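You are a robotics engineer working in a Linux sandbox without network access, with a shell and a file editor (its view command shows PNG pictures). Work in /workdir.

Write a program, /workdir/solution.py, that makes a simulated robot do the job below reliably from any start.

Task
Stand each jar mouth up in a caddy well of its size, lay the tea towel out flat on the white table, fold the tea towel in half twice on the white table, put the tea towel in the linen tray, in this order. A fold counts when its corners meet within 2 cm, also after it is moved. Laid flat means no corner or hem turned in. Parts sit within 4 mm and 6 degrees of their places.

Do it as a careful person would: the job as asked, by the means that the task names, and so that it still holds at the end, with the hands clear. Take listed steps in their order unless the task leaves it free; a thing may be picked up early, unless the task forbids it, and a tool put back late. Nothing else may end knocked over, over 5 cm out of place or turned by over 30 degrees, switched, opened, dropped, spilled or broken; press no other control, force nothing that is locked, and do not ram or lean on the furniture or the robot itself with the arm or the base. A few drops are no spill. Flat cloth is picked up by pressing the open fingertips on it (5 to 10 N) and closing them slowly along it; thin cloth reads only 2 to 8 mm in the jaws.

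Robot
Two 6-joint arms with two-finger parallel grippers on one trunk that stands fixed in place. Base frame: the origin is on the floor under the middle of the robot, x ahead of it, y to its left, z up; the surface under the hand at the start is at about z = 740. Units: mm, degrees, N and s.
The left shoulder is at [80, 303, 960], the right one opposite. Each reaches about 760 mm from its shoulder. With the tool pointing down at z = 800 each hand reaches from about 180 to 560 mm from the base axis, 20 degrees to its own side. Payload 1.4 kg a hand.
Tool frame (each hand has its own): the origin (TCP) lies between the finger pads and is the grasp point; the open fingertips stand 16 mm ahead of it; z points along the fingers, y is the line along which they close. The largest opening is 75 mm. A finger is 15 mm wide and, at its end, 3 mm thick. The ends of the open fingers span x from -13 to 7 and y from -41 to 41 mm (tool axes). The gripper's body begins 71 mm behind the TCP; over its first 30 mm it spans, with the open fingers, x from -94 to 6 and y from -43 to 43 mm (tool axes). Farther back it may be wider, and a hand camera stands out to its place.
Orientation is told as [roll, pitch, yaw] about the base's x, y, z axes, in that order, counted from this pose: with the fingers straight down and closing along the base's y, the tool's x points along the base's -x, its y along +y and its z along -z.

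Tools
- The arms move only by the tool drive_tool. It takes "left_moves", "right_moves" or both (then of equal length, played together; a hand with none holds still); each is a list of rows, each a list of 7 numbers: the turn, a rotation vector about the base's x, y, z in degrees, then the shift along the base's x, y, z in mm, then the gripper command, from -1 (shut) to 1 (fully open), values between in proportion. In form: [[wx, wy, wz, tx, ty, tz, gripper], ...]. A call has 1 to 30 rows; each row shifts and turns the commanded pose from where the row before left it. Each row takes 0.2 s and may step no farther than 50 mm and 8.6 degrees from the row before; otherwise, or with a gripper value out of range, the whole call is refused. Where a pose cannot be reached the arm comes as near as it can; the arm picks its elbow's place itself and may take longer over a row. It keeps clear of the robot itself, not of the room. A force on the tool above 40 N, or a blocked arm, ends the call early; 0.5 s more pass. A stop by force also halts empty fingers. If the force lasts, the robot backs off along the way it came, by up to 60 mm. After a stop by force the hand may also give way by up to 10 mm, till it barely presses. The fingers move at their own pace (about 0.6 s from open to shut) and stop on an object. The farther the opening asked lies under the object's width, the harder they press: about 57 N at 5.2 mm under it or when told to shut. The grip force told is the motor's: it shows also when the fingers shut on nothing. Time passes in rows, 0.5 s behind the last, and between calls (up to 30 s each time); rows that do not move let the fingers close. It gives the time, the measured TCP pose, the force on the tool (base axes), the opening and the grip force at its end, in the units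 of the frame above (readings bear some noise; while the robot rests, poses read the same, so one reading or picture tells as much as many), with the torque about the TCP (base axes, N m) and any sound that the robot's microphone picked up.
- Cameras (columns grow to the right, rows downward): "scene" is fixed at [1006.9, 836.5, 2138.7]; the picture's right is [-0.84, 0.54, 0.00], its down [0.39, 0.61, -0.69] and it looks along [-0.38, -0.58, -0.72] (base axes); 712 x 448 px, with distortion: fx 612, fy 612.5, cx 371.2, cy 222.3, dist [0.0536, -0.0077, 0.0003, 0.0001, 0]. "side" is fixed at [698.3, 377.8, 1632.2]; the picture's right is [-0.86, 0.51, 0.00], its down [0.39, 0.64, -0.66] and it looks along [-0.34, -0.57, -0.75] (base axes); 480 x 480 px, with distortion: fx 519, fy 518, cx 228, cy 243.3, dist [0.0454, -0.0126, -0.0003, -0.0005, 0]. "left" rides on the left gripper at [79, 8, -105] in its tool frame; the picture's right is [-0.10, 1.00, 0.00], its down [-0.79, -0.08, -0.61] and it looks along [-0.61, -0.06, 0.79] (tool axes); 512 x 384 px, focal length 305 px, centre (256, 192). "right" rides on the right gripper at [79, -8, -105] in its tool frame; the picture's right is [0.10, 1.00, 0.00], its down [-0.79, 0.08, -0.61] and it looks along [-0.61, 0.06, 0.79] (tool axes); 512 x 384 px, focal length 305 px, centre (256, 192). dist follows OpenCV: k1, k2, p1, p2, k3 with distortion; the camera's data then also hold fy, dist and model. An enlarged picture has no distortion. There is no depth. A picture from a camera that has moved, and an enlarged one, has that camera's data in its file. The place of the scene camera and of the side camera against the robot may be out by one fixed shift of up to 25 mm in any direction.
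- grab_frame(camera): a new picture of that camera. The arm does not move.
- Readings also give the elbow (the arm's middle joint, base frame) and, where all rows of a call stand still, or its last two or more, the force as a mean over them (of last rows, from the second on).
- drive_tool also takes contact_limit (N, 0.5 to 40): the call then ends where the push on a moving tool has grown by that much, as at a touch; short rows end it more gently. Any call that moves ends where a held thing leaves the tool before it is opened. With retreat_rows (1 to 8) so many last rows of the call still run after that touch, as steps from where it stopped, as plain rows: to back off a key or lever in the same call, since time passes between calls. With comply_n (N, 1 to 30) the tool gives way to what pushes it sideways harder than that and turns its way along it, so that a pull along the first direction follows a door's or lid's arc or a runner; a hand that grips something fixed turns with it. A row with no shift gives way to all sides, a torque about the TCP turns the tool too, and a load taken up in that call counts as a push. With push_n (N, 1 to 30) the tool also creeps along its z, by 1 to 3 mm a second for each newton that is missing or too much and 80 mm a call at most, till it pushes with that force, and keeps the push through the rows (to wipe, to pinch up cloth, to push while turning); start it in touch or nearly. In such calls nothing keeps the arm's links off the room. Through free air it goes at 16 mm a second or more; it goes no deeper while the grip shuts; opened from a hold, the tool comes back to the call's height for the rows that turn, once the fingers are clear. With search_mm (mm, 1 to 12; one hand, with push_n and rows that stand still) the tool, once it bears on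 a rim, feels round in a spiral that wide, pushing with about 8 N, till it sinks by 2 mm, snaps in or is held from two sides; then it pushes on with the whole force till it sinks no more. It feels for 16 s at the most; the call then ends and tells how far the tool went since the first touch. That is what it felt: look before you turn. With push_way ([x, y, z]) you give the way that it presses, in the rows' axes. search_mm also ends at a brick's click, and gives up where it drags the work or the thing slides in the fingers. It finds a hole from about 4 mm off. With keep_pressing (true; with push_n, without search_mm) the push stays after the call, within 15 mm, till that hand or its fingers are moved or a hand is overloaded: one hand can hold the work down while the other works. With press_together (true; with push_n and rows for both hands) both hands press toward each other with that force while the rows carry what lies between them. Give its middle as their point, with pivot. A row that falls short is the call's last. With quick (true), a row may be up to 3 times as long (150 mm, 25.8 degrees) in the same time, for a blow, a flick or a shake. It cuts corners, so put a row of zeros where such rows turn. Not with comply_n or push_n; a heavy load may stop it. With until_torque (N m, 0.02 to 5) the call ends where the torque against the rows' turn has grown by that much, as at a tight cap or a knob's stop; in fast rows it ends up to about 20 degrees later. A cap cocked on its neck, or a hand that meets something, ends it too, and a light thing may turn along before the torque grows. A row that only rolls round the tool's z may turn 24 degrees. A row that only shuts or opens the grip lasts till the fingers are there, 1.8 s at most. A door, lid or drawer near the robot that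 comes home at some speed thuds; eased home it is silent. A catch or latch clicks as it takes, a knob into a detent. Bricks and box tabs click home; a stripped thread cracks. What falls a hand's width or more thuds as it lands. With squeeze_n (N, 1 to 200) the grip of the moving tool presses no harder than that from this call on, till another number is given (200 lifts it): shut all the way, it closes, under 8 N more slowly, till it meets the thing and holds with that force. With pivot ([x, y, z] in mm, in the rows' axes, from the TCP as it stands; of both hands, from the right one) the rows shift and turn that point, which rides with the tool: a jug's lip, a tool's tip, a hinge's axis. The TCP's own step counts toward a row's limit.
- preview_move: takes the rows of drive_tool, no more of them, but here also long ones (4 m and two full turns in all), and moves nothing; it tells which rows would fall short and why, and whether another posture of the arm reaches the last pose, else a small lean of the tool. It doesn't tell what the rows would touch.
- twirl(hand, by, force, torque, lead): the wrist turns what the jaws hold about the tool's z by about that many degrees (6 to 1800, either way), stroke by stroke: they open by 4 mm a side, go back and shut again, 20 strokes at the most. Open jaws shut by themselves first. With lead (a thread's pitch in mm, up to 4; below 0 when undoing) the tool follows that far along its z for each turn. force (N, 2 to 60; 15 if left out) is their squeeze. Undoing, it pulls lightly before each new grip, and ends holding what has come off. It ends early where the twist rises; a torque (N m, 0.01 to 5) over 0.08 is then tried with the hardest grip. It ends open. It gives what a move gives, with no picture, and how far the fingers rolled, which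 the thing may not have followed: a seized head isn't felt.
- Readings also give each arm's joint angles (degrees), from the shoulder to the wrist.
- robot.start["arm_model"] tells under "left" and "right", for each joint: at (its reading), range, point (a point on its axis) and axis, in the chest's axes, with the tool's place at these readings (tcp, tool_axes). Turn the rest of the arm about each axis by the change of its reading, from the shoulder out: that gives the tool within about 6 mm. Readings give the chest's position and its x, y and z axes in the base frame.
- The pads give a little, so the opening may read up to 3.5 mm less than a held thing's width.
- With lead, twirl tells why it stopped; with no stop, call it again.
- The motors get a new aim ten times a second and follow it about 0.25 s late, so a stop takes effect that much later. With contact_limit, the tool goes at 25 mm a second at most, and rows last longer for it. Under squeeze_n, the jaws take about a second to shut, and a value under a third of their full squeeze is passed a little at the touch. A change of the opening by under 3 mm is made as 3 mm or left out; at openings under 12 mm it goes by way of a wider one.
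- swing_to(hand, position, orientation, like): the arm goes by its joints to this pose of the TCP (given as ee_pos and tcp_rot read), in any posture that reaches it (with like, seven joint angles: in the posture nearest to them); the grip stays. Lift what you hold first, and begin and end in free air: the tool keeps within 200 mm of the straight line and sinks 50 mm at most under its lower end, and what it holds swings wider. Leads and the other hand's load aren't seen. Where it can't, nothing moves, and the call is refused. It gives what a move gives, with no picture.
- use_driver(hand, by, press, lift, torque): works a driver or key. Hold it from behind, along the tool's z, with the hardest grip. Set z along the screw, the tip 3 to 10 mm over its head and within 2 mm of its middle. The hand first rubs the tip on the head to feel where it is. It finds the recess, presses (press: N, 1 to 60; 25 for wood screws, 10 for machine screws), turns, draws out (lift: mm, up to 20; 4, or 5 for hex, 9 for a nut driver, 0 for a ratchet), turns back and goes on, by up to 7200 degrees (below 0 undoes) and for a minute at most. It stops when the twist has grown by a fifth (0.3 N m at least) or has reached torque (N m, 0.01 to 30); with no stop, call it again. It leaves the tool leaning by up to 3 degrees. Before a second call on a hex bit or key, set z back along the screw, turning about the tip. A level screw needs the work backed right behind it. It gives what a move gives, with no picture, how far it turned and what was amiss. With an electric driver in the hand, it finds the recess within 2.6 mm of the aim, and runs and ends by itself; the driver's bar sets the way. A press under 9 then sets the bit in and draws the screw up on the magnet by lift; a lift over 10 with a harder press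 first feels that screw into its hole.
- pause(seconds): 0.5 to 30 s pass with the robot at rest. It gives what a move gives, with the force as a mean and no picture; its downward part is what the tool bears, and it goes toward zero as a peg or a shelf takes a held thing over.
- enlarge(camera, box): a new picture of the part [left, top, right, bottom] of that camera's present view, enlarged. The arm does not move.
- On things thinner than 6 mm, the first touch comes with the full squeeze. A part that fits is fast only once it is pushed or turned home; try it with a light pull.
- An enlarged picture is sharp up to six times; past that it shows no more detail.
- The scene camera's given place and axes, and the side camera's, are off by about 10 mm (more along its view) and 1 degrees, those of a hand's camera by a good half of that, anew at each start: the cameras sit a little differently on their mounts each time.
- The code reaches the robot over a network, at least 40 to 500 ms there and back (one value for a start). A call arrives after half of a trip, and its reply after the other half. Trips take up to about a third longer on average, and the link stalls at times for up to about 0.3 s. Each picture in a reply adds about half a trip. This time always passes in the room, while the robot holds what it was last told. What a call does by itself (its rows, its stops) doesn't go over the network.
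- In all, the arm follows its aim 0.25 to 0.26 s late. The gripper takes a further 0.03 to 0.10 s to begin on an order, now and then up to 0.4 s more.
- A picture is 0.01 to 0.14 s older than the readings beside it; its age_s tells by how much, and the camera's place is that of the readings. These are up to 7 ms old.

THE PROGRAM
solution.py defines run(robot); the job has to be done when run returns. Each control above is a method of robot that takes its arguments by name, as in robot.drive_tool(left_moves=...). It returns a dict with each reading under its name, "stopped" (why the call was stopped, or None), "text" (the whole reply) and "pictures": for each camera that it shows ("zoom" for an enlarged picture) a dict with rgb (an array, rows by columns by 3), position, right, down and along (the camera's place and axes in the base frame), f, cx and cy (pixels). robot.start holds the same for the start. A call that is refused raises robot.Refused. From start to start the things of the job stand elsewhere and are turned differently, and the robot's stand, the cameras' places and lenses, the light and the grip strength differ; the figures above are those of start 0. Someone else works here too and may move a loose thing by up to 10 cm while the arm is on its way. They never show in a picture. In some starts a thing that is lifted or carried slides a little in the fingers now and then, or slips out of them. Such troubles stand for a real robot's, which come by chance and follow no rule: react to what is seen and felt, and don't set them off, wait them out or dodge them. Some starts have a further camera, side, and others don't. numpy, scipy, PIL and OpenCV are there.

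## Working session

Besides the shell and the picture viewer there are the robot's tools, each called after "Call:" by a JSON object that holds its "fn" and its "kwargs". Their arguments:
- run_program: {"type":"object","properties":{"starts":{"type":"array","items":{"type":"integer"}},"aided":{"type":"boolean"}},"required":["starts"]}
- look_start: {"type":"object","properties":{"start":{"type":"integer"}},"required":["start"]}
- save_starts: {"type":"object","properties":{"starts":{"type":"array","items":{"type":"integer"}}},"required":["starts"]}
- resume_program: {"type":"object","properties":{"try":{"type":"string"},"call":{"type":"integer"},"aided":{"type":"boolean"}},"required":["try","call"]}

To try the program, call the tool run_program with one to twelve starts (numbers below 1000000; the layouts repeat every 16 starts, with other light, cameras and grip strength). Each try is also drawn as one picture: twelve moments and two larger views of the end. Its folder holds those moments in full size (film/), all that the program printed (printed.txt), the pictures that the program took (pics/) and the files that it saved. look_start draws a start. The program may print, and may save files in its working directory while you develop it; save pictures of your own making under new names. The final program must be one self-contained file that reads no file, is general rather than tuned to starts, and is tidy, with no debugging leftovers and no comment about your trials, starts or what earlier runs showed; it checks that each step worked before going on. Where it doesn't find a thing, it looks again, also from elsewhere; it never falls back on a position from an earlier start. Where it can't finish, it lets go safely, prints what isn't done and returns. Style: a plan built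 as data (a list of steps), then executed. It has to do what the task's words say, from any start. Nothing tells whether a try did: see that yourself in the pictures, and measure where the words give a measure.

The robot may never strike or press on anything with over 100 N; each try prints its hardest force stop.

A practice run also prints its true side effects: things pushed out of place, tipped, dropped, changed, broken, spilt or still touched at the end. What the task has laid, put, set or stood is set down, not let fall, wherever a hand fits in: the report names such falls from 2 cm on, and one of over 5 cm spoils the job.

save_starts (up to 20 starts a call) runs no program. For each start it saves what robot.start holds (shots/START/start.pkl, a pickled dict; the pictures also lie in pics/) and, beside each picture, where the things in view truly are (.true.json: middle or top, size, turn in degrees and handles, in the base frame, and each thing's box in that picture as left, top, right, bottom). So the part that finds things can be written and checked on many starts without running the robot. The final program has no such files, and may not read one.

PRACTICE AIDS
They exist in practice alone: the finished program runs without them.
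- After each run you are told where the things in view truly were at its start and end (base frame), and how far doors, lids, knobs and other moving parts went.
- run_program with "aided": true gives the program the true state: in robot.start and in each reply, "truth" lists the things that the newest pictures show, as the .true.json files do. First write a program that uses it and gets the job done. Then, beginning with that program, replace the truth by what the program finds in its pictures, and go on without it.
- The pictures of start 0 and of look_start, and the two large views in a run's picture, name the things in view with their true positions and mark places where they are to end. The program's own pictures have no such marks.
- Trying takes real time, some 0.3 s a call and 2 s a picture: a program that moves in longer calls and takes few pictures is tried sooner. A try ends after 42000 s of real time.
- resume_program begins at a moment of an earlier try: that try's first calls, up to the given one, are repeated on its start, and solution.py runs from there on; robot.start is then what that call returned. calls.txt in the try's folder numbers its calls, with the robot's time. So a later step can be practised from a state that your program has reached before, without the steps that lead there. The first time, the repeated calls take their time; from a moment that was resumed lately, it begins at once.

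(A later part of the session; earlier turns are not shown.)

```bash
cd /workdir; cat > dev/t107.py <<'E'
# fold 2 results with corner looks and nudges
import re,glob,sys
for run in sys.argv[1:]:
  for d in sorted(glob.glob(f'/workdir/runs/{run}_*')):
    on=False
    for l in open(d+'/out.txt'):
        if 'HAUL Doubling' in l: on=True; n=0; print(d.split('/')[-1])
        if not on: continue
        if ' done ' in l:
            n+=1
            if n>1: print('  ',l.split("('local'")[0].strip().replace(', ',',')[:150])
        elif re.search('ledges|HAUL Nudge|will_do|TROUBLE',l) or (n>1 and 'sight' in l): print('     ',l.split('] ',1)[1].strip()[:130])
        if 'STEP' in l: on=False
E
python3 dev/t107.py 109
```

```text
109_start111
   [445 1042s r2543 c147] done [[273,54,1],[456,-52,3],[410,-82,1],[418,57,1]] [212,138,145,54,193,115]
      align TROUBLE the corners of the folded tea towel do not meet
109_start111
   [789 1969s r5524 c286] done [[433,-111,1],[436,-85,27],[443,-83,5],[450,-81,14]] [37,12,37,23,30,20]
      ledges 34@28 16@12 n1 at [ 434. -110.] top [27. 17.] true c0[-1, -1] c2[20, 21] c3[27, 20] c1[12, 22]
      HAUL Nudge NUDGE c0.3 gap999 turn0 r [437 -59]>[437 -59]
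      sight ('right', array([-1.1,  2. ]), 'true corners', [[-0.0, 3.0], [-7.0, 4.0]])
   [807 2005s r5618 c289] done [[429,-112,1],[427,-99,21],[434,-87,6],[433,-88,9]] [24,3,26,20,26,17]
      ledges 16@12 19@12 n2 at [ 429. -114.] top [13. 20.] true c0[1, 2] c2[16, 22] c3[15, 22] c1[5, 14]
109_start113
   [348 858s r1950 c88] done [[495,-154,1],[487,-153,2],[471,-122,13],[478,-104,9]] [8,20,53,37,42,50]
      ledges 9@12 -0@12 n6 at [ 481. -163.] top [11.  4.] true c0[17, 4] c1[9, 8] c3[17, 57] c2[4, 42]
      will_do (np.False_, 'its corne', 20, 1)
      align TROUBLE the corners of the folded tea towel do not meet
109_start113
   [802 2167s r5828 c260] done [[503,-146,7],[506,-146,6],[474,-153,4],[491,-145,2]] [3,19,13,33,30,16]
      ledges -0@12 2@12 n3 at [ 473. -160.] top [0. 3.] true c3[22, 7] c2[4, 6] c1[36, 0] c0[33, 1]
      will_do (np.True_, 'its corne', -14, 26)
109_start114
   [333 726s r1618 c69] done [[510,113,18],[492,129,8],[472,157,10],[477,153,7]] [26,7,53,35,59,29]
      ledges 19@12 6@12 n0 at [473. 155.] top [19.  4.] true c3[4, -1] c1[31, 9] c2[-2, -1] c0[55, 9]
      HAUL Nudge NUDGE c0.3 gap999 turn0 l [485 125]>[485 125]
      sight ('left', array([0., 0.]), 'true corners', [[12.0, 5.0], [-14.0, -5.0]])
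   [351 764s r1674 c72] done [[506,117,9],[482,134,10],[472,155,9],[478,151,5]] [29,8,45,24,51,19]
      ledges 9@12 7@12 n0 at [474. 156.] top [8. 6.] true c3[6, 1] c0[50, 10] c2[-1, 1] c1[20, 13]
      will_do (np.False_, 'its corne', 17, 1)
      align TROUBLE the corners of the folded tea towel do not meet
109_start115
   [387 874s r2060 c83] done [[500,90,16],[395,10,3],[401,54,1],[485,139,1]] [132,120,53,45,106,157]
      align TROUBLE the corners of the folded tea towel do not meet
109_start115
   [690 1662s r4097 c178] done [[480,-82,1],[339,26,1],[490,41,1],[504,-122,1]] [178,163,46,152,124,221]
      align TROUBLE the corners of the folded tea towel do not meet
109_start115
   [918 2252s r5787 c255] done [[467,143,18],[489,128,12],[503,174,5],[510,152,3]] [27,24,46,49,49,33]
      ledges 22@40 4@12 n3 at [501. 176.] top [9. 7.] true c3[19, 17] c2[3, 0] c1[12, 48] c0[-14, 45]
109_start116
      send TROUBLE something slipped from the fingers
   [484 1274s r3145 c128] done [[480,-132,9],[501,-111,7],[522,-161,1],[527,-158,2]] [30,6,53,54,51,53]
      ledges 25@40 3@12 n1 at [ 513. -175.] top [17.  6.] true c2[16, 5] c3[22, 3] c1[36, 55] c0[7, 54]
      HAUL Nudge NUDGE c0.3 gap999 turn0 r [ 498 -126]>[ 498 -126]
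      sight ('right', array([0., 0.]), 'true corners', [[-1.0, -1.0], [5.0, -2.0]])
   [503 1321s r3230 c131] done [[480,-132,7],[502,-111,7],[522,-161,1],[527,-158,2]] [30,6,53,54,51,53]
      ledges 29@40 5@12 n2 at [ 517. -169.] top [17.  9.] true c2[9, 3] c3[15, 3] c1[23, 55] c0[-7, 51]
      HAUL Nudge NUDGE c0.3 gap999 turn0 r [ 498 -120]>[ 498 -120]
      sight ('right', array([0., 0.]), 'true corners', [[-1.0, -6.0], [-7.0, -5.0]])
   [520 1355s r3295 c134] done [[482,-133,7],[488,-113,9],[523,-161,1],[529,-158,2]] [21,7,53,59,49,61]
      ledges 11@40 7@12 n1 at [ 513. -160.] top [-1. 11.] true c2[6, -8] c3[13, -10] c0[-2, 41] c1[17, 50]
      HAUL Nudge NUDGE c0.3 gap999 turn0 r [ 490 -114]>[ 490 -114]
      sight ('right', array([0., 0.]), 'true corners', [[12.0, -18.0], [19.0, -19.0]])
   [539 1398s r3382 c137] done [[480,-134,8],[482,-118,7],[521,-162,1],[527,-159,2]] [16,7,53,58,49,60]
      ledges 11@40 7@16 n21 at [ 492. -172.] top [13. 10.] true c2[30, -5] c3[36, -6] c1[19, 52] c0[9, 39]
      will_do (np.False_, 'its corne', 38, 5)
      align TROUBLE the corners of the folded tea towel do not meet
109_start116
      send TROUBLE something slipped from the fingers
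   [814 2210s r5955 c241] done [[493,146,5],[462,139,17],[493,139,1],[527,106,7]] [34,48,53,35,8,74]
      ledges 22@12 38@20 n1 at [454. 139.] top [23. 21.] true c2[38, -7] c0[37, -14] c1[8, -1]
109_start117
   [417 1058s r2488 c105] done [[408,108,2],[432,108,1],[440,86,7],[436,91,4]] [24,7,33,25,39,18]
      ledges 8@12 14@24 n1 at [407. 109.] top [ 8. 10.] true c1[24, -7] c0[1, 1] c3[34, 8] c2[39, 12]
      HAUL Nudge NUDGE c0.3 gap999 turn0 l [430  79]>[430  79]
      sight ('left', array([ 3.1, -3.1]), 'true corners', [[-9.0, -6.0], [-17.0, 17.0]])
   [434 1096s r2549 c108] done [[408,107,2],[432,106,1],[445,91,7],[437,93,4]] [24,9,33,21,41,15]
      ledges 8@12 11@24 n2 at [406. 108.] top [8. 7.] true c1[25, -8] c0[2, 0] c3[35, 3] c2[43, 2]
      HAUL Nudge NUDGE c0.3 gap999 turn0 l [430  80]>[430  80]
      sight ('left', array([ 2.1, -2.1]), 'true corners', [[-7.0, -6.0], [-14.0, 18.0]])
   [453 1137s r2620 c111] done [[408,107,2],[432,106,1],[447,93,6],[439,96,4]] [24,9,34,21,42,13]
      ledges 10@12 12@24 n1 at [404. 106.] top [11.  6.] true c1[26, -10] c0[3, -3] c3[36, -3] c2[45, -3]
      will_do (np.False_, 'its corne', 29, 3)
      align TROUBLE the corners of the folded tea towel do not meet
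109_start118
   [508 1127s r2576 c105] done [[483,-162,1],[459,-142,9],[473,-123,6],[491,-117,6]] [32,19,46,23,40,40]
      ledges 7@36 -0@12 n14 at [ 465. -175.] top [11.  1.] true c0[22, 4] c2[29, 43] c3[48, 42] c1[9, 32]
      will_do (np.True_, 'its corne', 1, 3)
109_start119
   [370 896s r2135 c102] done [[478,123,1],[437,104,1],[475,104,1],[483,107,1]] [45,8,18,38,19,46]
      ledges -0@12 -0@12 n24 at [439. 125.] top [-5. -5.] true c0[39, -5] c1[2, 21] c2[40, 14] c3[47, 10]
      will_do (np.False_, 'its corne', 8, 1)
      align TROUBLE the corners of the folded tea towel do not meet
109_start119
   [873 2342s r6017 c311] done [[503,148,7],[516,101,9],[498,166,1],[502,171,11]] [48,12,23,67,20,71]
      ledges 9@40 25@12 n0 at [501. 170.] top [ 0. 28.] true c2[0, 5] c0[16, 15] c1[56, 41] c3[-1, -1]
109_start120
   [679 1734s r4018 c221] done [[481,1,1],[475,96,1],[474,113,2],[343,-42,16]] [95,204,145,17,112,192]
      ledges 1@12 34@20 n6 at [465. 112.] top [ 2. 28.] true c1[12, 14] c2[9, -3]
      HAUL Nudge NUDGE c0.5 gap999 turn0 l [481  80]>[481  80]
      sight ('left', array([5.2, 8.1]), 'true corners', [[-15.0, 9.0], [-31.0, 4.0]])
   [696 1772s r4085 c224] done [[481,1,1],[475,97,1],[481,125,1],[341,-46,18]] [96,222,148,29,124,197]
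      align TROUBLE the corners of the folded tea towel do not meet
109_start120
   [957 2481s r5868 c317] done [[457,-111,3],[368,67,49],[395,53,1],[480,-126,9]] [203,199,28,56,176,226]
      align TROUBLE the corners of the folded tea towel do not meet
109_start121
   [392 977s r2129 c104] done [[468,-148,5],[403,-86,1],[548,-114,10],[491,-87,29]] [90,65,69,148,87,92]
      ledges -0@12 -0@12 n51 at [ 410. -164.] top [29. -1.] true c0[61, 2]
      will_do (np.False_, 'its corne', 31, 2)
      align TROUBLE the corners of the folded tea towel do not meet
109_start121
      send TROUBLE something slipped from the fingers
   [612 1611s r3888 c200] done [[477,-120,5],[503,-61,5],[477,-146,6],[458,-138,18]] [64,24,29,88,26,89]
      ledges -0@12 24@28 n16 at [ 461. -158.] top [ 1. 26.] true c0[32, 26] c2[20, 3] c3[8, 19]
      HAUL Nudge NUDGE c0.3 gap999 turn0 r [ 472 -120]>[ 472 -120]
      sight ('right', array([0., 0.]), 'true corners', [[-6.0, 8.0], [-21.0, 22.0]])
      send TROUBLE something slipped from the fingers
   [633 1658s r3974 c203] done [[484,-125,14],[508,-70,7],[478,-147,7],[461,-137,21]] [60,24,26,82,24,82]
      ledges -0@12 17@28 n12 at [ 467. -155.] top [-6. 18.] true c2[14, 2] c0[29, 19] c3[4, 19]
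      HAUL Nudge NUDGE c0.3 gap999 turn0 r [ 473 -120]>[ 473 -120]
      sight ('right', array([3.8, 3.9]), 'true corners', [[1.0, 10.0], [-16.0, 20.0]])
      send TROUBLE something slipped from the fingers
   [652 1694s r4046 c206] done [[488,-133,14],[512,-79,7],[477,-152,7],[463,-141,26]] [60,26,28,81,23,81]
      ledges -0@12 15@24 n13 at [ 465. -162.] top [-3. 16.] true c2[16, 3] c0[34, 15] c3[9, 19]
      HAUL Nudge NUDGE c0.3 gap999 turn0 r [ 470 -129]>[ 470 -129]
      sight ('right', array([2. , 8.8]), 'true corners', [[3.0, 12.0], [-14.0, 19.0]])
      send TROUBLE something slipped from the fingers
   [671 1737s r4131 c209] done [[492,-139,15],[516,-88,7],[480,-156,6],[466,-148,25]] [57,25,29,77,23,80]
      ledges -0@12 12@20 n11 at [ 470. -164.] top [-3. 12.] true c2[13, 3] c0[32, 12] c3[4, 17]
      HAUL Nudge NUDGE c0.3 gap999 turn0 r [ 472 -135]>[ 472 -135]
      sight ('right', array([2. , 6.7]), 'true corners', [[-11.0, 16.0], [3.0, 7.0]])
   [688 1772s r4184 c212] done [[487,-155,12],[515,-98,7],[479,-157,4],[467,-157,16]] [63,17,20,69,11,76]
      ledges -0@12 -0@12 n7 at [ 468. -165.] top [-10.   2.] true c2[14, 2] c0[22, 0] c3[3, 8]
      will_do (np.True_, 'its corne', -1, 7)
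109_start122
   [646 1495s r3360 c173] done [[470,-142,7],[473,-125,3],[472,-98,1],[449,-109,1]] [18,25,39,27,45,29]
      align TROUBLE the corners of the folded tea towel do not meet
109_start122
   [1092 2604s r6092 c339] done [[448,-126,4],[468,-129,3],[458,-108,2],[483,-70,3]] [20,44,65,24,21,60]
      ledges 17@24 -0@12 n0 at [ 444. -129.] top [23. -9.] true c2[13, 22] c1[24, 1] c0[4, 3]
```

```bash
cd /workdir; cat dev/t106.py; timeout 200 python3 dev/t106.py 109 | cut -c1-220
```

```text
import re,glob,sys
for run in sys.argv[1:]:
  for d in sorted(glob.glob(f'/workdir/runs/{run}_*')):
    on=False
    for l in open(d+'/out.txt'):
        if 'HAUL Haul MIDDLE' in l: on=True; print('==',d.split('start')[1])
        if 'STEP FAILED' in l or 'HAUL Doubling' in l: on=False
        if not on: continue
        b=l.split('] ',1)[-1].strip()
        if b.startswith('see_towel'):
            s=sorted(int(x) for x in re.findall(r'(\d+)\.',b.split("'sides'")[1].split("'true'")[0])); g=sorted(eval(re.search(r"'true', (\[.*?\])",b)[1]))
            print('  ',re.search(r'rag \d+',b)[0],s,g[:2])
        elif b.startswith('will_do'): print('       ',b[8:170])
        elif b.startswith('ledges'): print('       ',re.sub(r' at \[.*?\]','',b[7:]))
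        elif b.startswith('HAUL') and 'MIDDLE' not in b: print('     ',b[5:12])
== 111
   rag 11 [189, 191, 307, 311] [14, 23]
        -0@12 9@28 n12 top [ 1. 10.] true c0[19, -3] c1[1, 12]
        0@12 1@12 n1 top [-0.  1.] true c2[2, 2] c3[9, 14]
        (np.True_, 'its corne', -8, 1)
      Slide R
   rag 12 [192, 193, 305, 308] [12, 23]
== 111
   rag 8 [189, 193, 309, 310] [10, 52]
        0@12 -0@12 n2 top [ 0. -1.] true c1[42, 35] c0[0, 4]
        -0@12 1@12 n1 top [-0.  1.] true c2[6, 9] c3[0, 2]
        (np.True_, 'its corne', -17, 7)
      Slide R
   rag 12 [187, 202, 309, 309] [9, 49]
== 113
   rag 15 [192, 195, 318, 320] [6, 10]
        -0@12 3@16 n4 top [-0.  3.] true c2[16, -3] c3[7, 2]
        7@24 2@12 n1 top [2. 1.] true c1[-1, 11] c0[1, 6]
        (np.True_, 'its corne', -10, 0)
      Slide R
   rag 13 [179, 191, 303, 307] [11, 11]
== 113
   rag 14 [187, 198, 311, 317] [6, 10]
        11@40 -0@12 n1 top [ 3. -2.] true c2[3, 2] c3[0, 12]
        13@12 6@12 n2 top [10.  9.] true c0[1, -1] c1[-3, 3]
      Nudge N
   rag 8 [185, 199, 310, 320] [5, 10]
        10@28 -0@12 n2 top [ 5. -2.] true c3[2, 16] c2[5, 7]
        12@12 3@12 n2 top [9. 8.] true c1[-2, 2] c0[0, -2]
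      Nudge N
   rag 9 [182, 202, 311, 313] [5, 10]
        9@24 -0@12 n1 top [ 4. -2.] true c3[0, 16] c2[3, 6]
        11@12 7@36 n4 top [12.  9.] true c1[0, 4] c0[3, 0]
        (np.True_, 'its corne', -7, 14)
      Slide R
   rag 9 [190, 191, 310, 311] [5, 10]
== 114
   rag 13 [193, 196, 313, 317] [2, 12]
        -0@12 -0@12 n8 top [-3.  1.] true c2[4, 3] c3[3, 5]
        -0@12 1@12 n1 top [0. 1.] true c1[13, -3] c0[2, -1]
        (np.True_, 'its corne', -12, 0)
      Slide R
   rag 11 [177, 180, 303, 305] [4, 12]
== 115
   rag 9 [194, 198, 307, 318] [5, 13]
        -0@12 2@16 n4 top [-3.  3.] true c1[7, -3] c0[-1, 4]
        -0@12 1@12 n2 top [1. 1.] true c2[4, 3] c3[2, 0]
        (np.True_, 'its corne', -14, 0)
      Slide R
   rag 8 [182, 191, 312, 314] [6, 13]
== 115
   rag 14 [175, 189, 313, 338] [27, 32]
        -0@12 -0@12 n2 top [-8. -4.] true c2[4, 0] c3[-5, 31]
        10@32 1@16 n17 top [20. -1.] true c0[23, -1] c1[16, 25]
      Nudge N
   rag 19 [185, 190, 321, 329] [30, 31]
        -0@12 -0@12 n2 top [-9. -3.] true c3[-7, 32] c2[1, 2]
        10@36 2@16 n15 top [16. -1.] true c1[23, 26] c0[20, -4]
      Nudge N
   rag 14 [178, 192, 312, 338] [29, 31]
        6@32 3@16 n1 top [ 2. -1.] true c1[14, 27] c0[8, -1]
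        -0@12 -0@12 n2 top [-8. -5.] true c3[-4, 29] c2[6, -1]
        (np.True_, 'its corne', 2, 5)
      Slide R
   rag 16 [168, 188, 312, 340] [28, 29]
== 115
   rag 14 [187, 189, 306, 314] [19, 25]
        -0@12 15@16 n6 top [-2. 15.] true c0[13, -2] c1[9, 19]
        -0@12 0@12 n1 top [3. 1.] true c2[6, 1] c3[12, 19]
      Nudge N
   rag 10 [193, 195, 310, 312] [17, 20]
        -0@12 9@12 n6 top [ 2. 10.] true c0[10, -1] c1[6, 10]
        -0@12 5@28 n2 top [6. 3.] true c2[6, 1] c3[14, 19]
        (np.True_, 'its corne', -9, 18)
      Slide R
   rag 12 [187, 188, 302, 318] [20, 22]
== 116
   rag 9 [188, 193, 308, 315] [12, 13]
        -0@12 11@16 n1 top [-1.  9.] true c1[5, 13] c0[7, 1]
        1@12 1@12 n2 top [1. 1.] true c3[16, 19] c2[9, 9]
      Nudge N
   rag 10 [191, 195, 309, 310] [9, 11]
        -0@12 5@12 n1 top [-3.  4.] true c0[4, -4] c1[5, 4]
        -0@12 1@12 n3 top [-0.  2.] true c3[16, 22] c2[9, 15]
        (np.True_, 'its corne', -13, 2)
      Slide R
   rag 9 [182, 197, 304, 313] [5, 10]
== 116
   rag 14 [198, 199, 311, 317] [10, 23]
        -0@12 3@20 n1 top [-1.  1.] true c0[8, 9] c1[18, 8]
        -0@12 -0@12 n1 top [-7.  1.] true c3[20, 12] c2[4, -4]
        (np.True_, 'its corne', -10, 16)
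      Slide R
   rag 12 [185, 193, 308, 310] [10, 25]
== 117
   rag 9 [193, 194, 312, 316] [3, 18]
        2@12 2@12 n1 top [1. 1.] true c2[8, 4] c3[10, 3]
        -0@12 -0@12 n1 top [ 2. -1.] true c0[19, -1] c1[2, 0]
        (np.True_, 'its corne', -16, 1)
      Slide R
   rag 9 [187, 191, 302, 316] [5, 14]
== 117
   rag 21 [183, 196, 307, 312] [21, 40]
        15@16 -0@12 n1 top [18. -7.] true c0[6, 3] c1[24, -4]
        -0@12 11@36 n1 top [7. 4.] true c3[45, 3] c2[10, 5]
      Nudge N
   rag 18 [188, 192, 308, 312] [12, 40]
        7@16 -0@12 n2 top [ 7. -6.] true c0[4, 5] c1[11, -2]
        0@12 10@40 n20 top [-1. 17.] true c3[39, 17] c2[4, 19]
== 118
   rag 9 [191, 192, 315, 323] [8, 13]
        -0@12 12@16 n11 top [ 4. 12.] true c2[14, 1] c3[7, 10]
        0@12 -0@12 n1 top [ 2. -1.] true c1[5, 12] c0[3, 5]
      Nudge N
   rag 13 [189, 196, 304, 315] [10, 21]
        1@12 1@12 n2 top [1. 1.] true c0[2, -1] c1[22, -5]
        -0@12 4@20 n6 top [-0.  5.] true c2[12, -1] c3[3, 2]
        (np.True_, 'its corne', -14, 2)
      Slide R
   rag 11 [177, 187, 301, 314] [8, 20]
== 118
   rag 16 [193, 198, 311, 313] [20, 36]
        0@12 1@12 n2 top [-0.  1.] true c2[2, -3] c3[27, 24]
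        -0@12 4@20 n6 top [-6.  4.] true c0[10, 2] c1[2, 16]
        (np.True_, 'its corne', -10, 31)
== 119
   rag 8 [194, 200, 314, 324] [6, 12]
        -0@12 4@20 n1 top [-3.  3.] true c0[-1, 2] c1[9, -3]
        -0@12 1@12 n2 top [0. 0.] true c2[9, 4] c3[4, -1]
        (np.True_, 'its corne', -10, 0)
      Slide R
   rag 5 [194, 194, 303, 305] [6, 14]
== 119
   rag 11 [181, 188, 307, 312] [14, 35]
        10@12 5@12 n2 top [12.  3.] true c1[29, 23] c0[1, 2]
        7@16 3@32 n1 top [ 6. -5.] true c3[-1, -2] c2[8, -5]
      Nudge N
   rag 11 [184, 186, 310, 312] [14, 38]
        7@12 5@12 n2 top [9. 5.] true c0[2, 5] c1[31, 30]
        7@16 2@12 n8 top [7. 2.] true c3[0, 4] c2[9, 1]
        (np.True_, 'its corne', -11, 24)
      Slide R
   rag 10 [179, 185, 306, 311] [15, 37]
== 120
   rag 9 [189, 199, 312, 316] [34, 48]
        -0@12 3@20 n1 top [-1. -1.] true c2[7, 1] c3[44, 31]
        -0@12 1@16 n3 top [-2.  2.] true c0[29, 8] c1[-2, 0]
        (np.True_, 'its corne', -15, 6)
      Slide R
   rag 15 [185, 188, 304, 306] [31, 46]
== 120
   rag 11 [169, 205, 309, 312] [10, 32]
        32@16 6@12 n0 top [31.  1.] true c0[1, -4] c1[31, 0]
        -0@12 -0@12 n3 top [-2. -0.] true c2[10, 11] c3[3, 4]
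      Nudge N
   rag 18 [184, 194, 299, 320] [9, 29]
        22@40 7@16 n1 top [20.  1.] true c0[2, -4] c1[29, -2]
        -0@12 1@16 n4 top [-2.  1.] true c3[4, 7] c2[11, 13]
      Nudge N
   rag 16 [174, 193, 299, 313] [9, 31]
        21@12 6@12 n2 top [21.  2.] true c0[2, -5] c1[31, -5]
        -0@12 -0@12 n1 top [-4. -0.] true c2[8, 10] c3[1, 4]
      Nudge N
   rag 17 [176, 201, 304, 308] [9, 33]
        20@12 8@16 n2 top [24.  3.] true c0[4, -4] c1[35, -6]
        -0@12 -0@12 n2 top [-1. -1.] true c3[3, 5] c2[10, 10]
        (np.True_, 'its corne', 2, 34)
      Slide R
   rag 11 [188, 194, 307, 319] [11, 40]
== 121
   rag 9 [185, 190, 310, 317] [9, 12]
        -0@12 5@20 n1 top [1. 1.] true c2[13, -3] c3[3, 1]
        4@16 1@12 n5 top [5. 1.] true c1[2, 11] c0[8, 5]
        (np.True_, 'its corne', -13, 1)
      Slide R
   rag 6 [181, 182, 308, 313] [9, 12]
== 121
   rag 16 [191, 199, 312, 315] [7, 18]
        2@20 9@28 n11 top [3. 7.] true c0[10, 5] c1[21, 18]
        -0@12 -0@12 n4 top [-1. -3.] true c2[3, 8] c3[8, 3]
        (np.True_, 'its corne', -9, 5)
      Slide R
   rag 7 [188, 190, 306, 306] [11, 18]
== 122
   rag 12 [187, 190, 300, 317] [27, 38]
        -0@12 13@28 n15 top [ 0. 16.] true c1[3, 16] c0[24, -1]
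        -0@12 -0@12 n1 top [-1.  1.] true c2[1, 5] c3[21, 38]
      Nudge N
   rag 7 [188, 190, 303, 307] [26, 34]
        -0@12 12@32 n12 top [ 0. 12.] true c1[3, 12] c0[25, 0]
        -0@12 -0@12 n3 top [-2. -0.] true c2[2, 0] c3[21, 28]
      Nudge N
   rag 35 [165, 249, 256, 317] [71, 110]
        -0@12 -0@12 n1 top [-1. -1.] true c2[0, -1]
        -0@12 -0@12 n46 top [-10.   3.] true c1[2, 49] c0[55, 2]
        (np.False_, 'its corne', 27, 2)
== 122
   rag 14 [184, 193, 312, 317] [7, 17]
        -0@12 1@12 n2 top [1. 1.] true c1[2, 0] c0[9, -1]
        -0@12 1@16 n1 top [-2.  0.] true c2[2, 3] c3[19, 1]
        (np.True_, 'its corne', -15, 4)
      Slide R
   rag 11 [184, 185, 297, 309] [6, 10]
== 122
   rag 14 [184, 188, 303, 311] [18, 49]
        30@12 13@12 n9 top [30. 16.] true c1[7, 15] c0[15, -1]
        -0@12 1@16 n4 top [-3.  0.] true c2[5, 5] c3[32, 46]
      Nudge N
   rag 10 [191, 195, 302, 312] [30, 50]
        1@16 9@36 n1 top [-1.  0.] true c1[0, -2] c0[26, -15]
        36@20 -0@12 n1 top [33.  2.] true c2[3, 7] c3[33, 46]
      Nudge N
   rag 12 [183, 192, 304, 309] [34, 55]
        1@16 14@36 n15 top [-0. 16.] true c1[2, 16] c0[31, -2]
        -0@12 1@12 n1 top [-1.  0.] true c2[1, 0] c3[38, 40]
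      Nudge N
   rag 8 [186, 195, 306, 306] [32, 57]
        0@12 10@36 n12 top [-0. 12.] true c1[3, 11] c0[31, -3]
        -0@12 0@12 n1 top [-1. -1.] true c2[2, 5] c3[40, 47]
      Nudge N
   rag 8 [192, 196, 303, 308] [30, 57]
        1@12 8@36 n2 top [ 1. -0.] true c1[4, -3] c0[32, -14]
        -0@12 2@24 n1 top [-1.  0.] true c2[6, 0] c3[46, 40]
        (np.True_, 'its corne', -10, 40)
      Slide R
   rag 12 [178, 193, 289, 310] [34, 52]
```

```bash
cd /workdir; cut -c1-250 runs/109_start110/out.txt | head -90
```

```text
[0 0s r0 c1] STEP find the things on the table
[49 108s r112 c11] STEP DONE find the things on the table
[49 108s r112 c11] SAVED step0 after call 49
[49 108s r112 c11] STEP stand the jars in the caddy
[49 108s r112 c11] next_transfer ('large', array([304.17, 101.83, 740.  ]), 3, 'left', array([ 20.  , -63.06,   7.63]), np.float64(16.6))
[59 135s r136 c13] resync 
[60 136s r137 c13] resync 
[60 136s r137 c13] send TROUBLE something slipped from the fingers
[60 136s r137 c13] run TROUBLE something slipped from the fingers
[79 175s r176 c18] fit_fallen_jar (array([236.,  54., 773.]), array([-71., -50.,   0.]), np.float64(0.33), [(array([232.,  54., 768.]), 90)])
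[89 194s r196 c22] fit_fallen_jar (array([235.,  52., 769.]), array([-73., -53.,   0.]), np.float64(0.37), [(array([232.,  54., 768.]), 90)])
[100 218s r221 c26] fit_fallen_jar (array([631., 232., 788.]), array([-1.,  2.,  0.]), np.float64(0.38), [(array([232.,  54., 768.]), 90)])
[110 236s r239 c30] fit_fallen_jar (array([631., 233., 788.]), array([-1.,  0.,  0.]), np.float64(0.48), [(array([232.,  54., 768.]), 90)])
[110 236s r239 c30] look_for_jars [('small', array([402., 206., 740.]), None, array([0., 0., 0.])), ('small', array([307., 218., 740.]), None, array([0., 0., 0.])), ('large', array([273.,  80., 769.]), None, array([-73., -53.,   0.])), ('large', arra
[110 236s r240 c31] next_transfer ('small', array([307.42, 218.33, 740.  ]), 0, 'left', array([ 20.  , -58.27,  49.16]), np.float64(16.0))
[113 254s r253 c32] measure_jar (array([ 1.2, -4.5,  0.1]), 0.02)
[113 254s r253 c32] run TROUBLE a small jar is not where it should be
[135 300s r298 c37] fit_fallen_jar (array([234.,  53., 773.]), array([73., 49.,  0.]), np.float64(0.34), [(array([232.,  54., 768.]), 90)])
[145 321s r320 c41] fit_fallen_jar (array([235.,  52., 770.]), array([-70., -53.,   0.]), np.float64(0.33), [(array([232.,  54., 768.]), 90)])
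[155 340s r343 c45] fit_fallen_jar (array([630., 234., 787.]), array([-0.,  0.,  0.]), np.float64(0.48), [(array([232.,  54., 768.]), 90)])
[165 356s r363 c50] fit_fallen_jar (array([631., 235., 787.]), array([-0., -0.,  0.]), np.float64(0.51), [(array([232.,  54., 768.]), 90)])
[165 356s r363 c50] look_for_jars [('small', array([255., 194., 740.]), None, array([0., 0., 0.])), ('small', array([401., 206., 740.]), None, array([0., 0., 0.])), ('large', array([272.,  81., 768.]), None, array([-70., -53.,   0.])), ('large', arra
[165 356s r365 c51] next_transfer ('large', array([630.86, 235.55, 740.24]), 3, 'left', array([30.  , -6.44,  7.63]), np.float64(16.3))
[168 374s r377 c51] measure_jar (array([-1.4,  2. , -5.6]), 0.59)
[182 394s r407 c51] measure_caddy (array([-2. ,  4.7, -1.2]), 0.65)
[191 412s r440 c51] enter (np.True_, array([ -1.,  -3., -22.]), (array([ -0.,   2., -21.]), 1, [445.0, 367.0], -96.0))
[192 416s r446 c51] seat (True, array([ -1.,  -3., -26.]), (array([ -0.,   2., -24.]), 1, [445.0, 367.0], -96.0))
[196 421s r453 c51] run (array([ -0.,   1., -24.]), 0, [445.0, 367.0], -96.0)
[196 421s r454 c52] next_transfer ('small', array([255.42, 194.08, 740.  ]), 0, 'left', array([-10.  , -68.46,  17.67]), np.float64(13.6))
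[208 445s r482 c53] measure_caddy (array([-0.7, -0.9, -0.9]), 0.66)
[215 461s r507 c53] check_grip SLID
[215 461s r507 c53] enter (np.True_, array([ -3.,   5., -17.]), (array([ -1.,  -0., -19.]), 1, [444.0, 369.0], -97.0))
[216 464s r511 c53] seat (True, array([ -1.,   4., -23.]), (array([ -1.,  -1., -23.]), 2, [444.0, 369.0], -97.0))
[220 470s r518 c53] run (array([  0.,  -1., -24.]), 0, [444.0, 369.0], -97.0)
[220 470s r519 c54] next_transfer ('small', array([401.17, 205.83, 740.  ]), 1, 'left', array([ 20.  , -15.43,  13.36]), np.float64(17.0))
[232 489s r542 c54] measure_caddy (array([ 2.1,  2.9, -1.7]), 0.7)
[240 506s r568 c54] enter (np.True_, array([ -1.,  -1., -19.]), (array([  1.,  -0., -18.]), 0, [444.0, 368.0], -96.0))
[241 509s r572 c54] seat (True, array([ -1.,  -0., -25.]), (array([  1.,   1., -24.]), 1, [444.0, 368.0], -96.0))
[245 515s r580 c54] run (array([  1.,  -0., -24.]), 0, [444.0, 368.0], -96.0)
[245 515s r581 c55] next_transfer TROUBLE no grip on a large jar keeps clear
[265 554s r620 c60] fit_fallen_jar (array([234.,  51., 771.]), array([71., 48.,  0.]), np.float64(0.31), [(array([232.,  54., 768.]), 90)])
[275 572s r640 c64] fit_fallen_jar (array([236.,  54., 769.]), array([-73., -51.,   0.]), np.float64(0.35), [(array([232.,  54., 768.]), 90)])
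[275 572s r640 c64] look_for_jars [('small', array([323., 386., 750.]), 0, array([0., 0., 0.])), ('small', array([385., 379., 750.]), 1, array([0., 0., 0.])), ('large', array([533., 363., 750.]), 3, array([0., 0., 0.])), ('large', array([274.,  80., 
[275 572s r640 c65] next_transfer TROUBLE no grip on a large jar keeps clear
[293 606s r675 c70] fit_fallen_jar (array([233.,  50., 768.]), array([-73., -53.,   0.]), np.float64(0.29), [(array([232.,  54., 768.]), 90)])
[303 630s r699 c74] fit_fallen_jar (array([234.,  52., 769.]), array([-75., -49.,   0.]), np.float64(0.34), [(array([232.,  54., 768.]), 90)])
[303 630s r699 c74] look_for_jars [('small', array([323., 386., 750.]), 0, array([0., 0., 0.])), ('small', array([385., 379., 750.]), 1, array([0., 0., 0.])), ('large', array([533., 363., 750.]), 3, array([0., 0., 0.])), ('large', array([274.,  78., 
[303 630s r700 c75] next_transfer TROUBLE no grip on a large jar keeps clear
[322 672s r738 c80] fit_fallen_jar (array([235.,  50., 768.]), array([-74., -51.,   0.]), np.float64(0.3), [(array([232.,  54., 768.]), 90)])
[332 693s r760 c85] fit_fallen_jar (array([230.,  51., 772.]), array([-70., -48.,   0.]), np.float64(0.32), [(array([232.,  54., 768.]), 90)])
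[332 693s r760 c85] look_for_jars [('small', array([323., 386., 750.]), 0, array([0., 0., 0.])), ('small', array([385., 379., 750.]), 1, array([0., 0., 0.])), ('large', array([533., 363., 750.]), 3, array([0., 0., 0.])), ('large', array([269.,  77., 
[332 693s r760 c85] next_transfer TROUBLE no grip on a large jar keeps clear
[350 731s r797 c90] fit_fallen_jar (array([231.,  51., 773.]), array([-76., -48.,   0.]), np.float64(0.34), [(array([232.,  54., 768.]), 90)])
[360 748s r816 c95] fit_fallen_jar (array([235.,  54., 769.]), array([-70., -54.,   0.]), np.float64(0.34), [(array([232.,  54., 768.]), 90)])
[360 748s r816 c95] look_for_jars [('small', array([323., 386., 750.]), 0, array([0., 0., 0.])), ('small', array([385., 379., 750.]), 1, array([0., 0., 0.])), ('large', array([533., 363., 750.]), 3, array([0., 0., 0.])), ('large', array([272.,  83., 
[360 748s r817 c95] next_transfer TROUBLE no grip on a large jar keeps clear
[360 748s r817 c95] STEP FAILED not all jars are in their wells: no grip on a large jar keeps clear
Not done: stand the jars in the caddy; lay the tea towel out flat; fold the tea towel in half; fold the tea towel in half again; put the tea towel in the linen tray; have the tea towel as neat as is asked (not all jars are in their wells: no grip on 
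[362 768s r829 c95] END maxrss 263
```

```bash
cd /workdir; ls runs/109_start118 runs/108_start102 | tr '\n' ' '; echo; cat dev/kit3.py | cut -c1-220; cat dev/harness.py | cut -c1-200
```

```text
runs/108_start102: calls.txt corners.png film.png film1.png out.txt printed.txt solution.py step0.pk step1.pk step2.pk step3.pk step4.pk step5.pk t179.pk t179.png t208.pk t208.png t235.pk t235.png t259.pk t259.png t282.pk t282.png t318.pk t318.png t339.pk t339.png t411.pk t411.png t434.pk t434.png t451.pk t451.png t474.pk t474.png t499.pk t499.png t523.pk t523.png t542.pk t542.png  runs/109_start118: calls.txt corners.png film.png film1.png out.txt printed.txt solution.py step0.pk step1.pk step2.pk step3.pk step4.pk t273.pk t273.png t298.pk t298.png t332.pk t332.png t360.pk t360.png t398.pk t398.png t423.pk t423.png t444.pk t444.png t514.pk t514.png t540.pk t540.png t558.pk t558.png t584.pk t584.png t605.pk t605.png t624.pk t624.png t644.pk t644.png t665.pk t665.png t687.pk t687.png t707.pk t707.png t725.pk t725.png t774.pk t774.png t808.pk t808.png t844.pk t844.png t870.pk t870.png t893.pk t893.png t918.pk t918.png t946.pk t946.png 
def towel_truth(st,robot):
    t=robot.known['tea towel']; f=truth_map(st,robot)
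    return np.array([f(c) for c in t['own_corners']])
def draw_towel(st,tw,name,true=None,haul=None):
    g=Grid(tw.middle,280,1.25); im=np.dstack([g.merge(tw.views,CLOTH_Z,lambda c:c[...,k]) for k in (2,1,0)])
    im=np.ascontiguousarray(np.clip(im*1.1,0,255).astype(np.uint8)); P=lambda p:tuple(g.to_cells(p).round().astype(int).tolist())
    for p in tw.outline: cv2.circle(im,P(p),0,(0,255,255),1)
    for a,b,al in [(h.start,h.end,h.alignment) for h in tw.hems()]:
        cv2.line(im,P(a),P(b),(0,200,0) if al>.4 else (0,0,255),1); cv2.putText(im,'%.0f %.2f'%(norm(b-a),al),P((a+b)/2-left_of(unit(b-a))*25-[40,0,0]),0,.45,(0,0,0),1)
    if true is not None:
        for k,c in enumerate(true): cv2.circle(im,P(c),3,(255,0,255),-1); cv2.putText(im,'%d:%.0f'%(k,c[2]-740),P(c),0,.45,(255,0,255),1)
    if haul:
        for p in haul.pulls.values(): u=heading(p.outward[0])*p.kind.opening/2; s=p.track[0]+p.kind.lead*heading(p.outward[0]); cv2.line(im,P(s-u),P(s+u),(0,100,255),3); cv2.line(im,P(p.track[0]),P(p.track[-1]),(0,100,25
    cv2.putText(im,name[:-4],(3,14),0,.5,(0,0,220),1); cv2.imwrite(name,im)
def kind_name(k): return next((n for n,v in globals().items() if isinstance(v,Pinch) and (v.strictness>20 and k.strictness or v.opening,v.lead,v.drop,v.force)==(k.strictness if v.strictness>20 else k.opening,k.lead,k.dro
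def show_haul(h):
    return '%s %s c%.1f gap%.0f turn%.0f '%(type(h).__name__,kind_name(h.pulls[h.arms[0]].kind),h.cost,min(h.mutual_gap,999),h.turn/DEG)+' '.join('%s %s>%s'%(p.arm.name[0],p.track[0,:2].astype(int),p.track[-1,:2].astype(
def restore(robot,path):
    import types
    m=types.ModuleType('sol'); sys.modules['sol']=m; m.__dict__.update({k:v for k,v in globals().items() if isinstance(v,type)})
    st,known=pickle.load(open(path,'rb')); st.rig.robot=robot; robot.known={**known,**robot.known}; return st
def take_over(robot,path):
    st=restore(robot,path)
    for a in st.arms: a.take(robot.start); a.opening=a.width; st.rig.resync(a)
    return st
FILM=[]; CORNERS=[]
def film(st,around,cams,label='',name='film1.png',cols=5):
    for c in cams:
        v=st.look(st.cameras[c.strip('!')]) if c.endswith('!') else st.look(st.cameras[c],around) if c in st.cameras else None
        im=np.zeros((234,312,3),np.uint8)
        if v:
            x=v.rgb[0:255,86:426] if c.endswith('!') else v.rgb; k=min(312/x.shape[1],234/x.shape[0]); x=cv2.resize(x,None,fx=k,fy=k,interpolation=cv2.INTER_AREA)[:234,:312]; im[:x.shape[0],:x.shape[1]]=x[...,::-1]
        cv2.putText(im,f'{label} {c}',(3,14),0,.5,(0,0,220),1); FILM.append(im)
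    r=FILM+[0*FILM[0]]*(-len(FILM)%cols); cv2.imwrite(name,np.vstack([np.hstack(r[i:i+cols]) for i in range(0,len(r),cols)]))
def local(c,way): return ((c-c.mean(0))@np.array([way,left_of(way),UP]).T).round().astype(int).tolist()
def gaps(c):
    d=norm(c[:,None]-c); return [int(round(d[i,j])) for i,j in ((0,1),(3,2),(0,3),(1,2),(0,2),(1,3))]
def state(st):
    if not SPY.truth: return ()
    c=towel_truth(st,SPY); return (c-[0,0,740]).round().astype(int).tolist(),gaps(c)
def grips(h): return [(a.name[0],a.width,round(a.grip_force)) for a in h.arms]
def variant():
    n=int(open('/tmp/variant').read()); open('/tmp/variant','w').write(str(n+1)); say('VARIANT',n); return n
def watch_work(st,filming=True):
    """logging around the real code"""
    def seen(tw,*a,**k):
        tw.tag='t%03d'%SPY.n; c=towel_truth(st,SPY) if SPY.truth else None; draw_towel(st,tw,tw.tag+'.png',c); st.last_towel=tw
        r=tw.tag,'area %.2f seen %.2f rag %.0f'%(tw.openness,tw.share_seen,tw.raggedness),'sides',side_lengths(tw.corners).round()
        if SPY.truth: r+=('true',gaps(c),(c[:,2]-740).round(),'err',norm(tw.corners[:,None,:2]-c[:,:2]).min(0).round(),SPY.known['tea towel'].get('lies_open'))
        lite=Towel.__new__(Towel); lite.__dict__.update({k:v for k,v in tw.__dict__.items() if k in('outline','openness','points','middle','footprint','corners')}); lite.stored_hems=tw.hems(); st.lite=lite
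        save(st,tw.tag)
        return r
    trace('see_towel',seen)
    def sighted(s,h,arm,*a):
        mark=h.pulls[arm].mark; t=''
        if not mark: return ...
        if SPY.truth: c=towel_truth(st,SPY); t=((c[np.argsort(norm(c-mark.corner))[:2]]-mark.corner)@mark.hems.T).round().tolist()
        return arm.name,(mark.hems@s).round(1),'true corners',t
    trace('sight',sighted,Haul)
    def shot(h,label,cams):
        if filming and not isinstance(h,(Slide,Nudge)) and (filming!='folds' or h.pulls[h.arms[0]].kind.strictness>3): film(st,surroundings(at_height(np.mean([p.track[-1] for p in h.pulls.values()],0),TABLE_Z),190),cams,
    miss=lambda h,arms,k:[(a.tip-a.tip_at(h.posture(a,k))).round().astype(int).tolist() for a in arms]
    trace('pinch',lambda r,h,arms:(shot(h,'shut',[arms[0].name+'!']),miss(h,arms,1),grips(h),*state(st))[1:],Haul)
    def frame(h,arm):
        """true corners (from the bottom up, near ones first) in the axes of a hook: along the hem away from the robot, inward"""
        if not SPY.truth or not h.pulls[arm].mark: return ''
        c=towel_truth(st,SPY); H=h.pulls[arm].mark.hems; p=np.column_stack([(c-arm.tip)@H.T,c[:,2]-740])
        return 'tip z%.0f'%(arm.tip[2]-740)+''.join(' | %d %d %d'%tuple(x) for x in p.round())
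    trace('lift',lambda r,h,a,n:(shot(h,'lift',[h.arms[0].name+'!']),grips(h),frame(h,h.arms[0]))[1:] if isinstance(h,Doubling) else ...,Haul)
    trace('ramp',lambda r,h,a,o:(shot(h,'ramp',[h.arms[0].name+'!']),a.width,frame(h,h.arms[0]))[1:] if isinstance(h,Hooking) else ...,Haul)
    trace('clamp',lambda r,h,a,*n:(shot(h,'clamp',[a.name+'!']),grips(h),frame(h,a))[1:],Haul)
    trace('stretch',lambda r,h,a,b:('span %.0f'%h.span(b),'top %.0f'%(h.arms[0].tip_at(h.paths[h.arms[0]][b])[2]-740),'planned %.0f'%norm(np.subtract(*[p.track[-1] for p in h.pulls.values()])),grips(h)),Spreading)
    trace('carry',lambda r,h:(miss(h,h.arms,-2),grips(h),*state(st)),Haul)
    def wrap_run(C):
        old=C.run
        def run(h,towel):
            say('HAUL',show_haul(h))
            if getattr(towel,'tag',0) and C is not Hooking: draw_towel(st,towel,towel.tag+'.png',towel_truth(st,SPY) if SPY.truth else None,h)
            try: old(h,towel)
            except Trouble as e: say('haul TROUBLE',e); raise
            shot(h,'free',[h.arms[1].name+'!'] if C is Hooking else ['scene'])
            if SPY.truth:
                way=unit(at_height(h.pulls[h.arms[-1]].sweep,0.)+1e-6); c=towel_truth(st,SPY); say('done',*state(st),grips(h) if C is Hooking else '',('local',local(c,way)) if np.ptp(c,axis=0).max()<80 else '')
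        C.run=run
    for C in (Haul,Slide,Nudge,Towing,Hooking,Doubling): wrap_run(C)
    def drawn(K,top,label):
        p,H=K.patch.corner,K.patch.hems; Z=1.5; N=int(101*Z); v=K.view
        im=np.ascontiguousarray(sample(v.rgb,v.project(p+square(np.arange(N)/Z-30)@H),0)[...,::-1]); P=lambda q:tuple(((K.patch.own(q)+30)*Z).round().astype(int).tolist())
        M=np.zeros((N,N),np.uint8); q=((K.patch.own(K.points)+30)*Z).round().astype(int).clip(0,N-1); M[q[:,1],q[:,0]]=1
        cv2.drawContours(im,cv2.findContours(M,cv2.RETR_EXTERNAL,cv2.CHAIN_APPROX_NONE)[0],-1,(0,255,255),1)
        for h in top.hems: cv2.line(im,P(top.corner),P(top.corner+25*h),(0,0,255),1)
        t=''
        if SPY.truth:
            c=towel_truth(st,SPY); near=[k for k in np.argsort(c[:,2]) if norm(c[k]-p)<70]
            for k in near: cv2.circle(im,P(c[k]),2,(255,0,255),-1)
            t=' '.join('c%d%s'%(k,K.patch.own(c[k]).round().astype(int).tolist()) for k in near)
        cv2.putText(im,'%d %s'%(SPY.n,label),(2,11),0,.4,(0,0,220),1); CORNERS.append(im)
        r=CORNERS+[0*im]*(-len(CORNERS)%10); cv2.imwrite('corners.png',np.vstack([np.hstack(r[i:i+10]) for i in range(0,len(r),10)]))
        return '%s at %s top %s true %s'%(label,p[:2].round(),K.patch.own(top.corner).round(),t)
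    trace('single_layer',lambda r,K:drawn(K,r[0],'f%.1f'%r[1]),Corner)
    gen=Corner.ledges; Corner.ledges=lambda K:list(gen(K))
    trace('ledges',lambda r,K:drawn(K,r[0].top,'%.0f@%d %.0f@%d n%.0f'%(r[0].width,r[0].place,r[1].width,r[1].place,K.notch)),Corner)
    trace('send',lambda r,*a,**k:r and r[:150] or ...,Rig)
import sys,os,time,pickle,traceback,resource
np.set_printoptions(precision=2,suppress=True,linewidth=200)
class Spy:
    def __init__(s,robot):
        s.robot=robot; s.start=robot.start; s.Refused=robot.Refused; s.t0=time.time(); s.n=0; s.time=0; s.truth=robot.start.get('truth'); s.known={t['name']:t for t in s.truth or []}
        s.f=open('log.pk','wb'); s.note('start',{},robot.start)
    def note(s,name,k,r):
        r=dict(r); r['pictures']={c:dict(p,rgb=cv2.imencode('.png',p['rgb'],[cv2.IMWRITE_PNG_COMPRESSION,1])[1]) for c,p in r.get('pictures',{}).items()}
        pickle.dump((name,k,r),s.f); s.f.flush()
    def __getattr__(s,name):
        def call(**k):
            r=getattr(s.robot,name)(**k); s.n+=1; s.time=r.get('time',s.time); s.truth=r.get('truth') or s.truth; s.last=r; s.known.update({t['name']:t for t in s.truth or []})
            s.note(name,k,r); return r
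        return call
    def thing(s,n): return [t for t in s.truth or [] if n in t['name']]
def say(*a):
    print('[%d %.0fs r%.0f c%.0f]'%(SPY.n,SPY.time,time.time()-SPY.t0,time.process_time()),*a,flush=True)
def startno(): return int(os.getcwd().split('start')[-1].split('_')[0])
def trace(name,show=lambda r,*a,**k:r,owner=None):
    f=getattr(owner,name) if owner else globals()[name]
    def g(*a,**k):
        try: r=f(*a,**k)
        except Trouble as e: say(name,'TROUBLE',e); raise
        t=show(r,*a,**k)
        if t is not ...: say(name,t)
        return r
    if owner: setattr(owner,name,g)
    else: globals()[name]=g
real_run=globals().get('run')
def run(robot):
    global SPY
    SPY=Spy(robot); sys.stdout=open('out.txt','w')
    try: experiment(SPY)
    except Exception: print(traceback.format_exc())
    say('END maxrss',resource.getrusage(resource.RUSAGE_SELF).ru_maxrss//1024)
def dump(obj,name):
    import types
    m=types.ModuleType('sol'); sys.modules['sol']=m
    for k,v in list(globals().items()):
        if isinstance(v,type) and v.__module__ in('<run_path>','__main__','sol'): v.__module__='sol'; setattr(m,k,v)
    pickle.dump(obj,open(name,'wb'))
def save(st,name):
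    r=st.rig.robot; st.rig.robot=None; t=st.__dict__.pop('last_towel',None); dump((st,SPY.known),name+'.pk'); st.rig.robot=r; st.last_towel=t; say('SAVED',name,'after call',SPY.n)
```

```bash
cd /workdir; cat > dev/t108.py <<'E'
# montage of close-ups of quartered corners
import re,glob,sys,cv2,numpy as np
tiles=[]
for run in sys.argv[1:]:
  for d in sorted(glob.glob(f'/workdir/runs/{run}_*')):
    im=cv2.imread(d+'/corners.png') if glob.glob(d+'/corners.png') else None; k=0; on=False; first=False
    for l in open(d+'/out.txt'):
        b=l.split('] ',1)[-1]
        if 'HAUL Doubling' in l: on=True; first=True
        if 'STEP FAILED' in l: on=False
        if (b.startswith('ledges') or b.startswith('single_layer')) and 'TROUBLE' not in b:
            if on and first and b.startswith('ledges'):
                t=cv2.resize(im[k//10*151:k//10*151+151,k%10*151:k%10*151+151],None,fx=1.7,fy=1.7,interpolation=cv2.INTER_CUBIC); cv2.putText(t,d.split('start')[1],(2,45),0,.6,(0,0,0),2); tiles.append(t); first=False
                print(d.split('start')[1],b.strip()[7:])
            k+=1
tiles+= [0*tiles[0]]*(-len(tiles)%6)
cv2.imwrite('/workdir/view/a.png',np.vstack([np.hstack(tiles[i:i+6]) for i in range(0,len(tiles),6)]))
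E
python3 dev/t108.py 108 109
```

```text
100 -0@12 -0@12 n1 at [ 466. -156.] top [-2. -8.] true c0[41, 1] c2[10, 7] c1[45, 2] c3[40, 12]
102 4@28 22@40 n11 at [460. 150.] top [ 0. 19.] true c3[27, -7] c1[-5, 26] c2[12, 1] c0[-1, 27]
103 22@12 36@20 n1 at [429. 133.] top [19. 27.] true c1[25, -6] c0[3, -2]
104 3@12 18@16 n17 at [ 446. -146.] top [ 7. 22.] true c0[19, -4] c1[13, 15] c2[4, 21] c3[13, 28]
104 22@20 -0@12 n3 at [430. 121.] top [27. -6.] true c2[32, 5] c1[28, -4] c3[31, 2] c0[2, 0]
105 9@12 17@40 n1 at [ 428. -131.] top [9. 2.] true c0[41, -13] c1[37, -11] c2[2, 1] c3[14, 6]
97 -0@12 -0@12 n1 at [ 333. -106.] top [-4.  0.] true c2[27, -2] c3[-4, 3]
97 16@12 28@40 n2 at [ 409. -130.] top [19. 19.] true c2[8, 11] c3[40, 5]
99 9@24 27@40 n28 at [ 437. -148.] top [11. 24.] true c3[21, 44] c2[15, 27] c0[42, 0] c1[58, -5]
111 34@28 16@12 n1 at [ 434. -110.] top [27. 17.] true c0[-1, -1] c2[20, 21] c3[27, 20] c1[12, 22]
113 9@12 -0@12 n6 at [ 481. -163.] top [11.  4.] true c0[17, 4] c1[9, 8] c3[17, 57] c2[4, 42]
113 -0@12 2@12 n3 at [ 473. -160.] top [0. 3.] true c3[22, 7] c2[4, 6] c1[36, 0] c0[33, 1]
114 19@12 6@12 n0 at [473. 155.] top [19.  4.] true c3[4, -1] c1[31, 9] c2[-2, -1] c0[55, 9]
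115 22@40 4@12 n3 at [501. 176.] top [9. 7.] true c3[19, 17] c2[3, 0] c1[12, 48] c0[-14, 45]
116 25@40 3@12 n1 at [ 513. -175.] top [17.  6.] true c2[16, 5] c3[22, 3] c1[36, 55] c0[7, 54]
116 22@12 38@20 n1 at [454. 139.] top [23. 21.] true c2[38, -7] c0[37, -14] c1[8, -1]
117 8@12 14@24 n1 at [407. 109.] top [ 8. 10.] true c1[24, -7] c0[1, 1] c3[34, 8] c2[39, 12]
118 7@36 -0@12 n14 at [ 465. -175.] top [11.  1.] true c0[22, 4] c2[29, 43] c3[48, 42] c1[9, 32]
119 -0@12 -0@12 n24 at [439. 125.] top [-5. -5.] true c0[39, -5] c1[2, 21] c2[40, 14] c3[47, 10]
119 9@40 25@12 n0 at [501. 170.] top [ 0. 28.] true c2[0, 5] c0[16, 15] c1[56, 41] c3[-1, -1]
120 1@12 34@20 n6 at [465. 112.] top [ 2. 28.] true c1[12, 14] c2[9, -3]
121 -0@12 -0@12 n51 at [ 410. -164.] top [29. -1.] true c0[61, 2]
121 -0@12 24@28 n16 at [ 461. -158.] top [ 1. 26.] true c0[32, 26] c2[20, 3] c3[8, 19]
122 17@24 -0@12 n0 at [ 444. -129.] top [23. -9.] true c2[13, 22] c1[24, 1] c0[4, 3]
```

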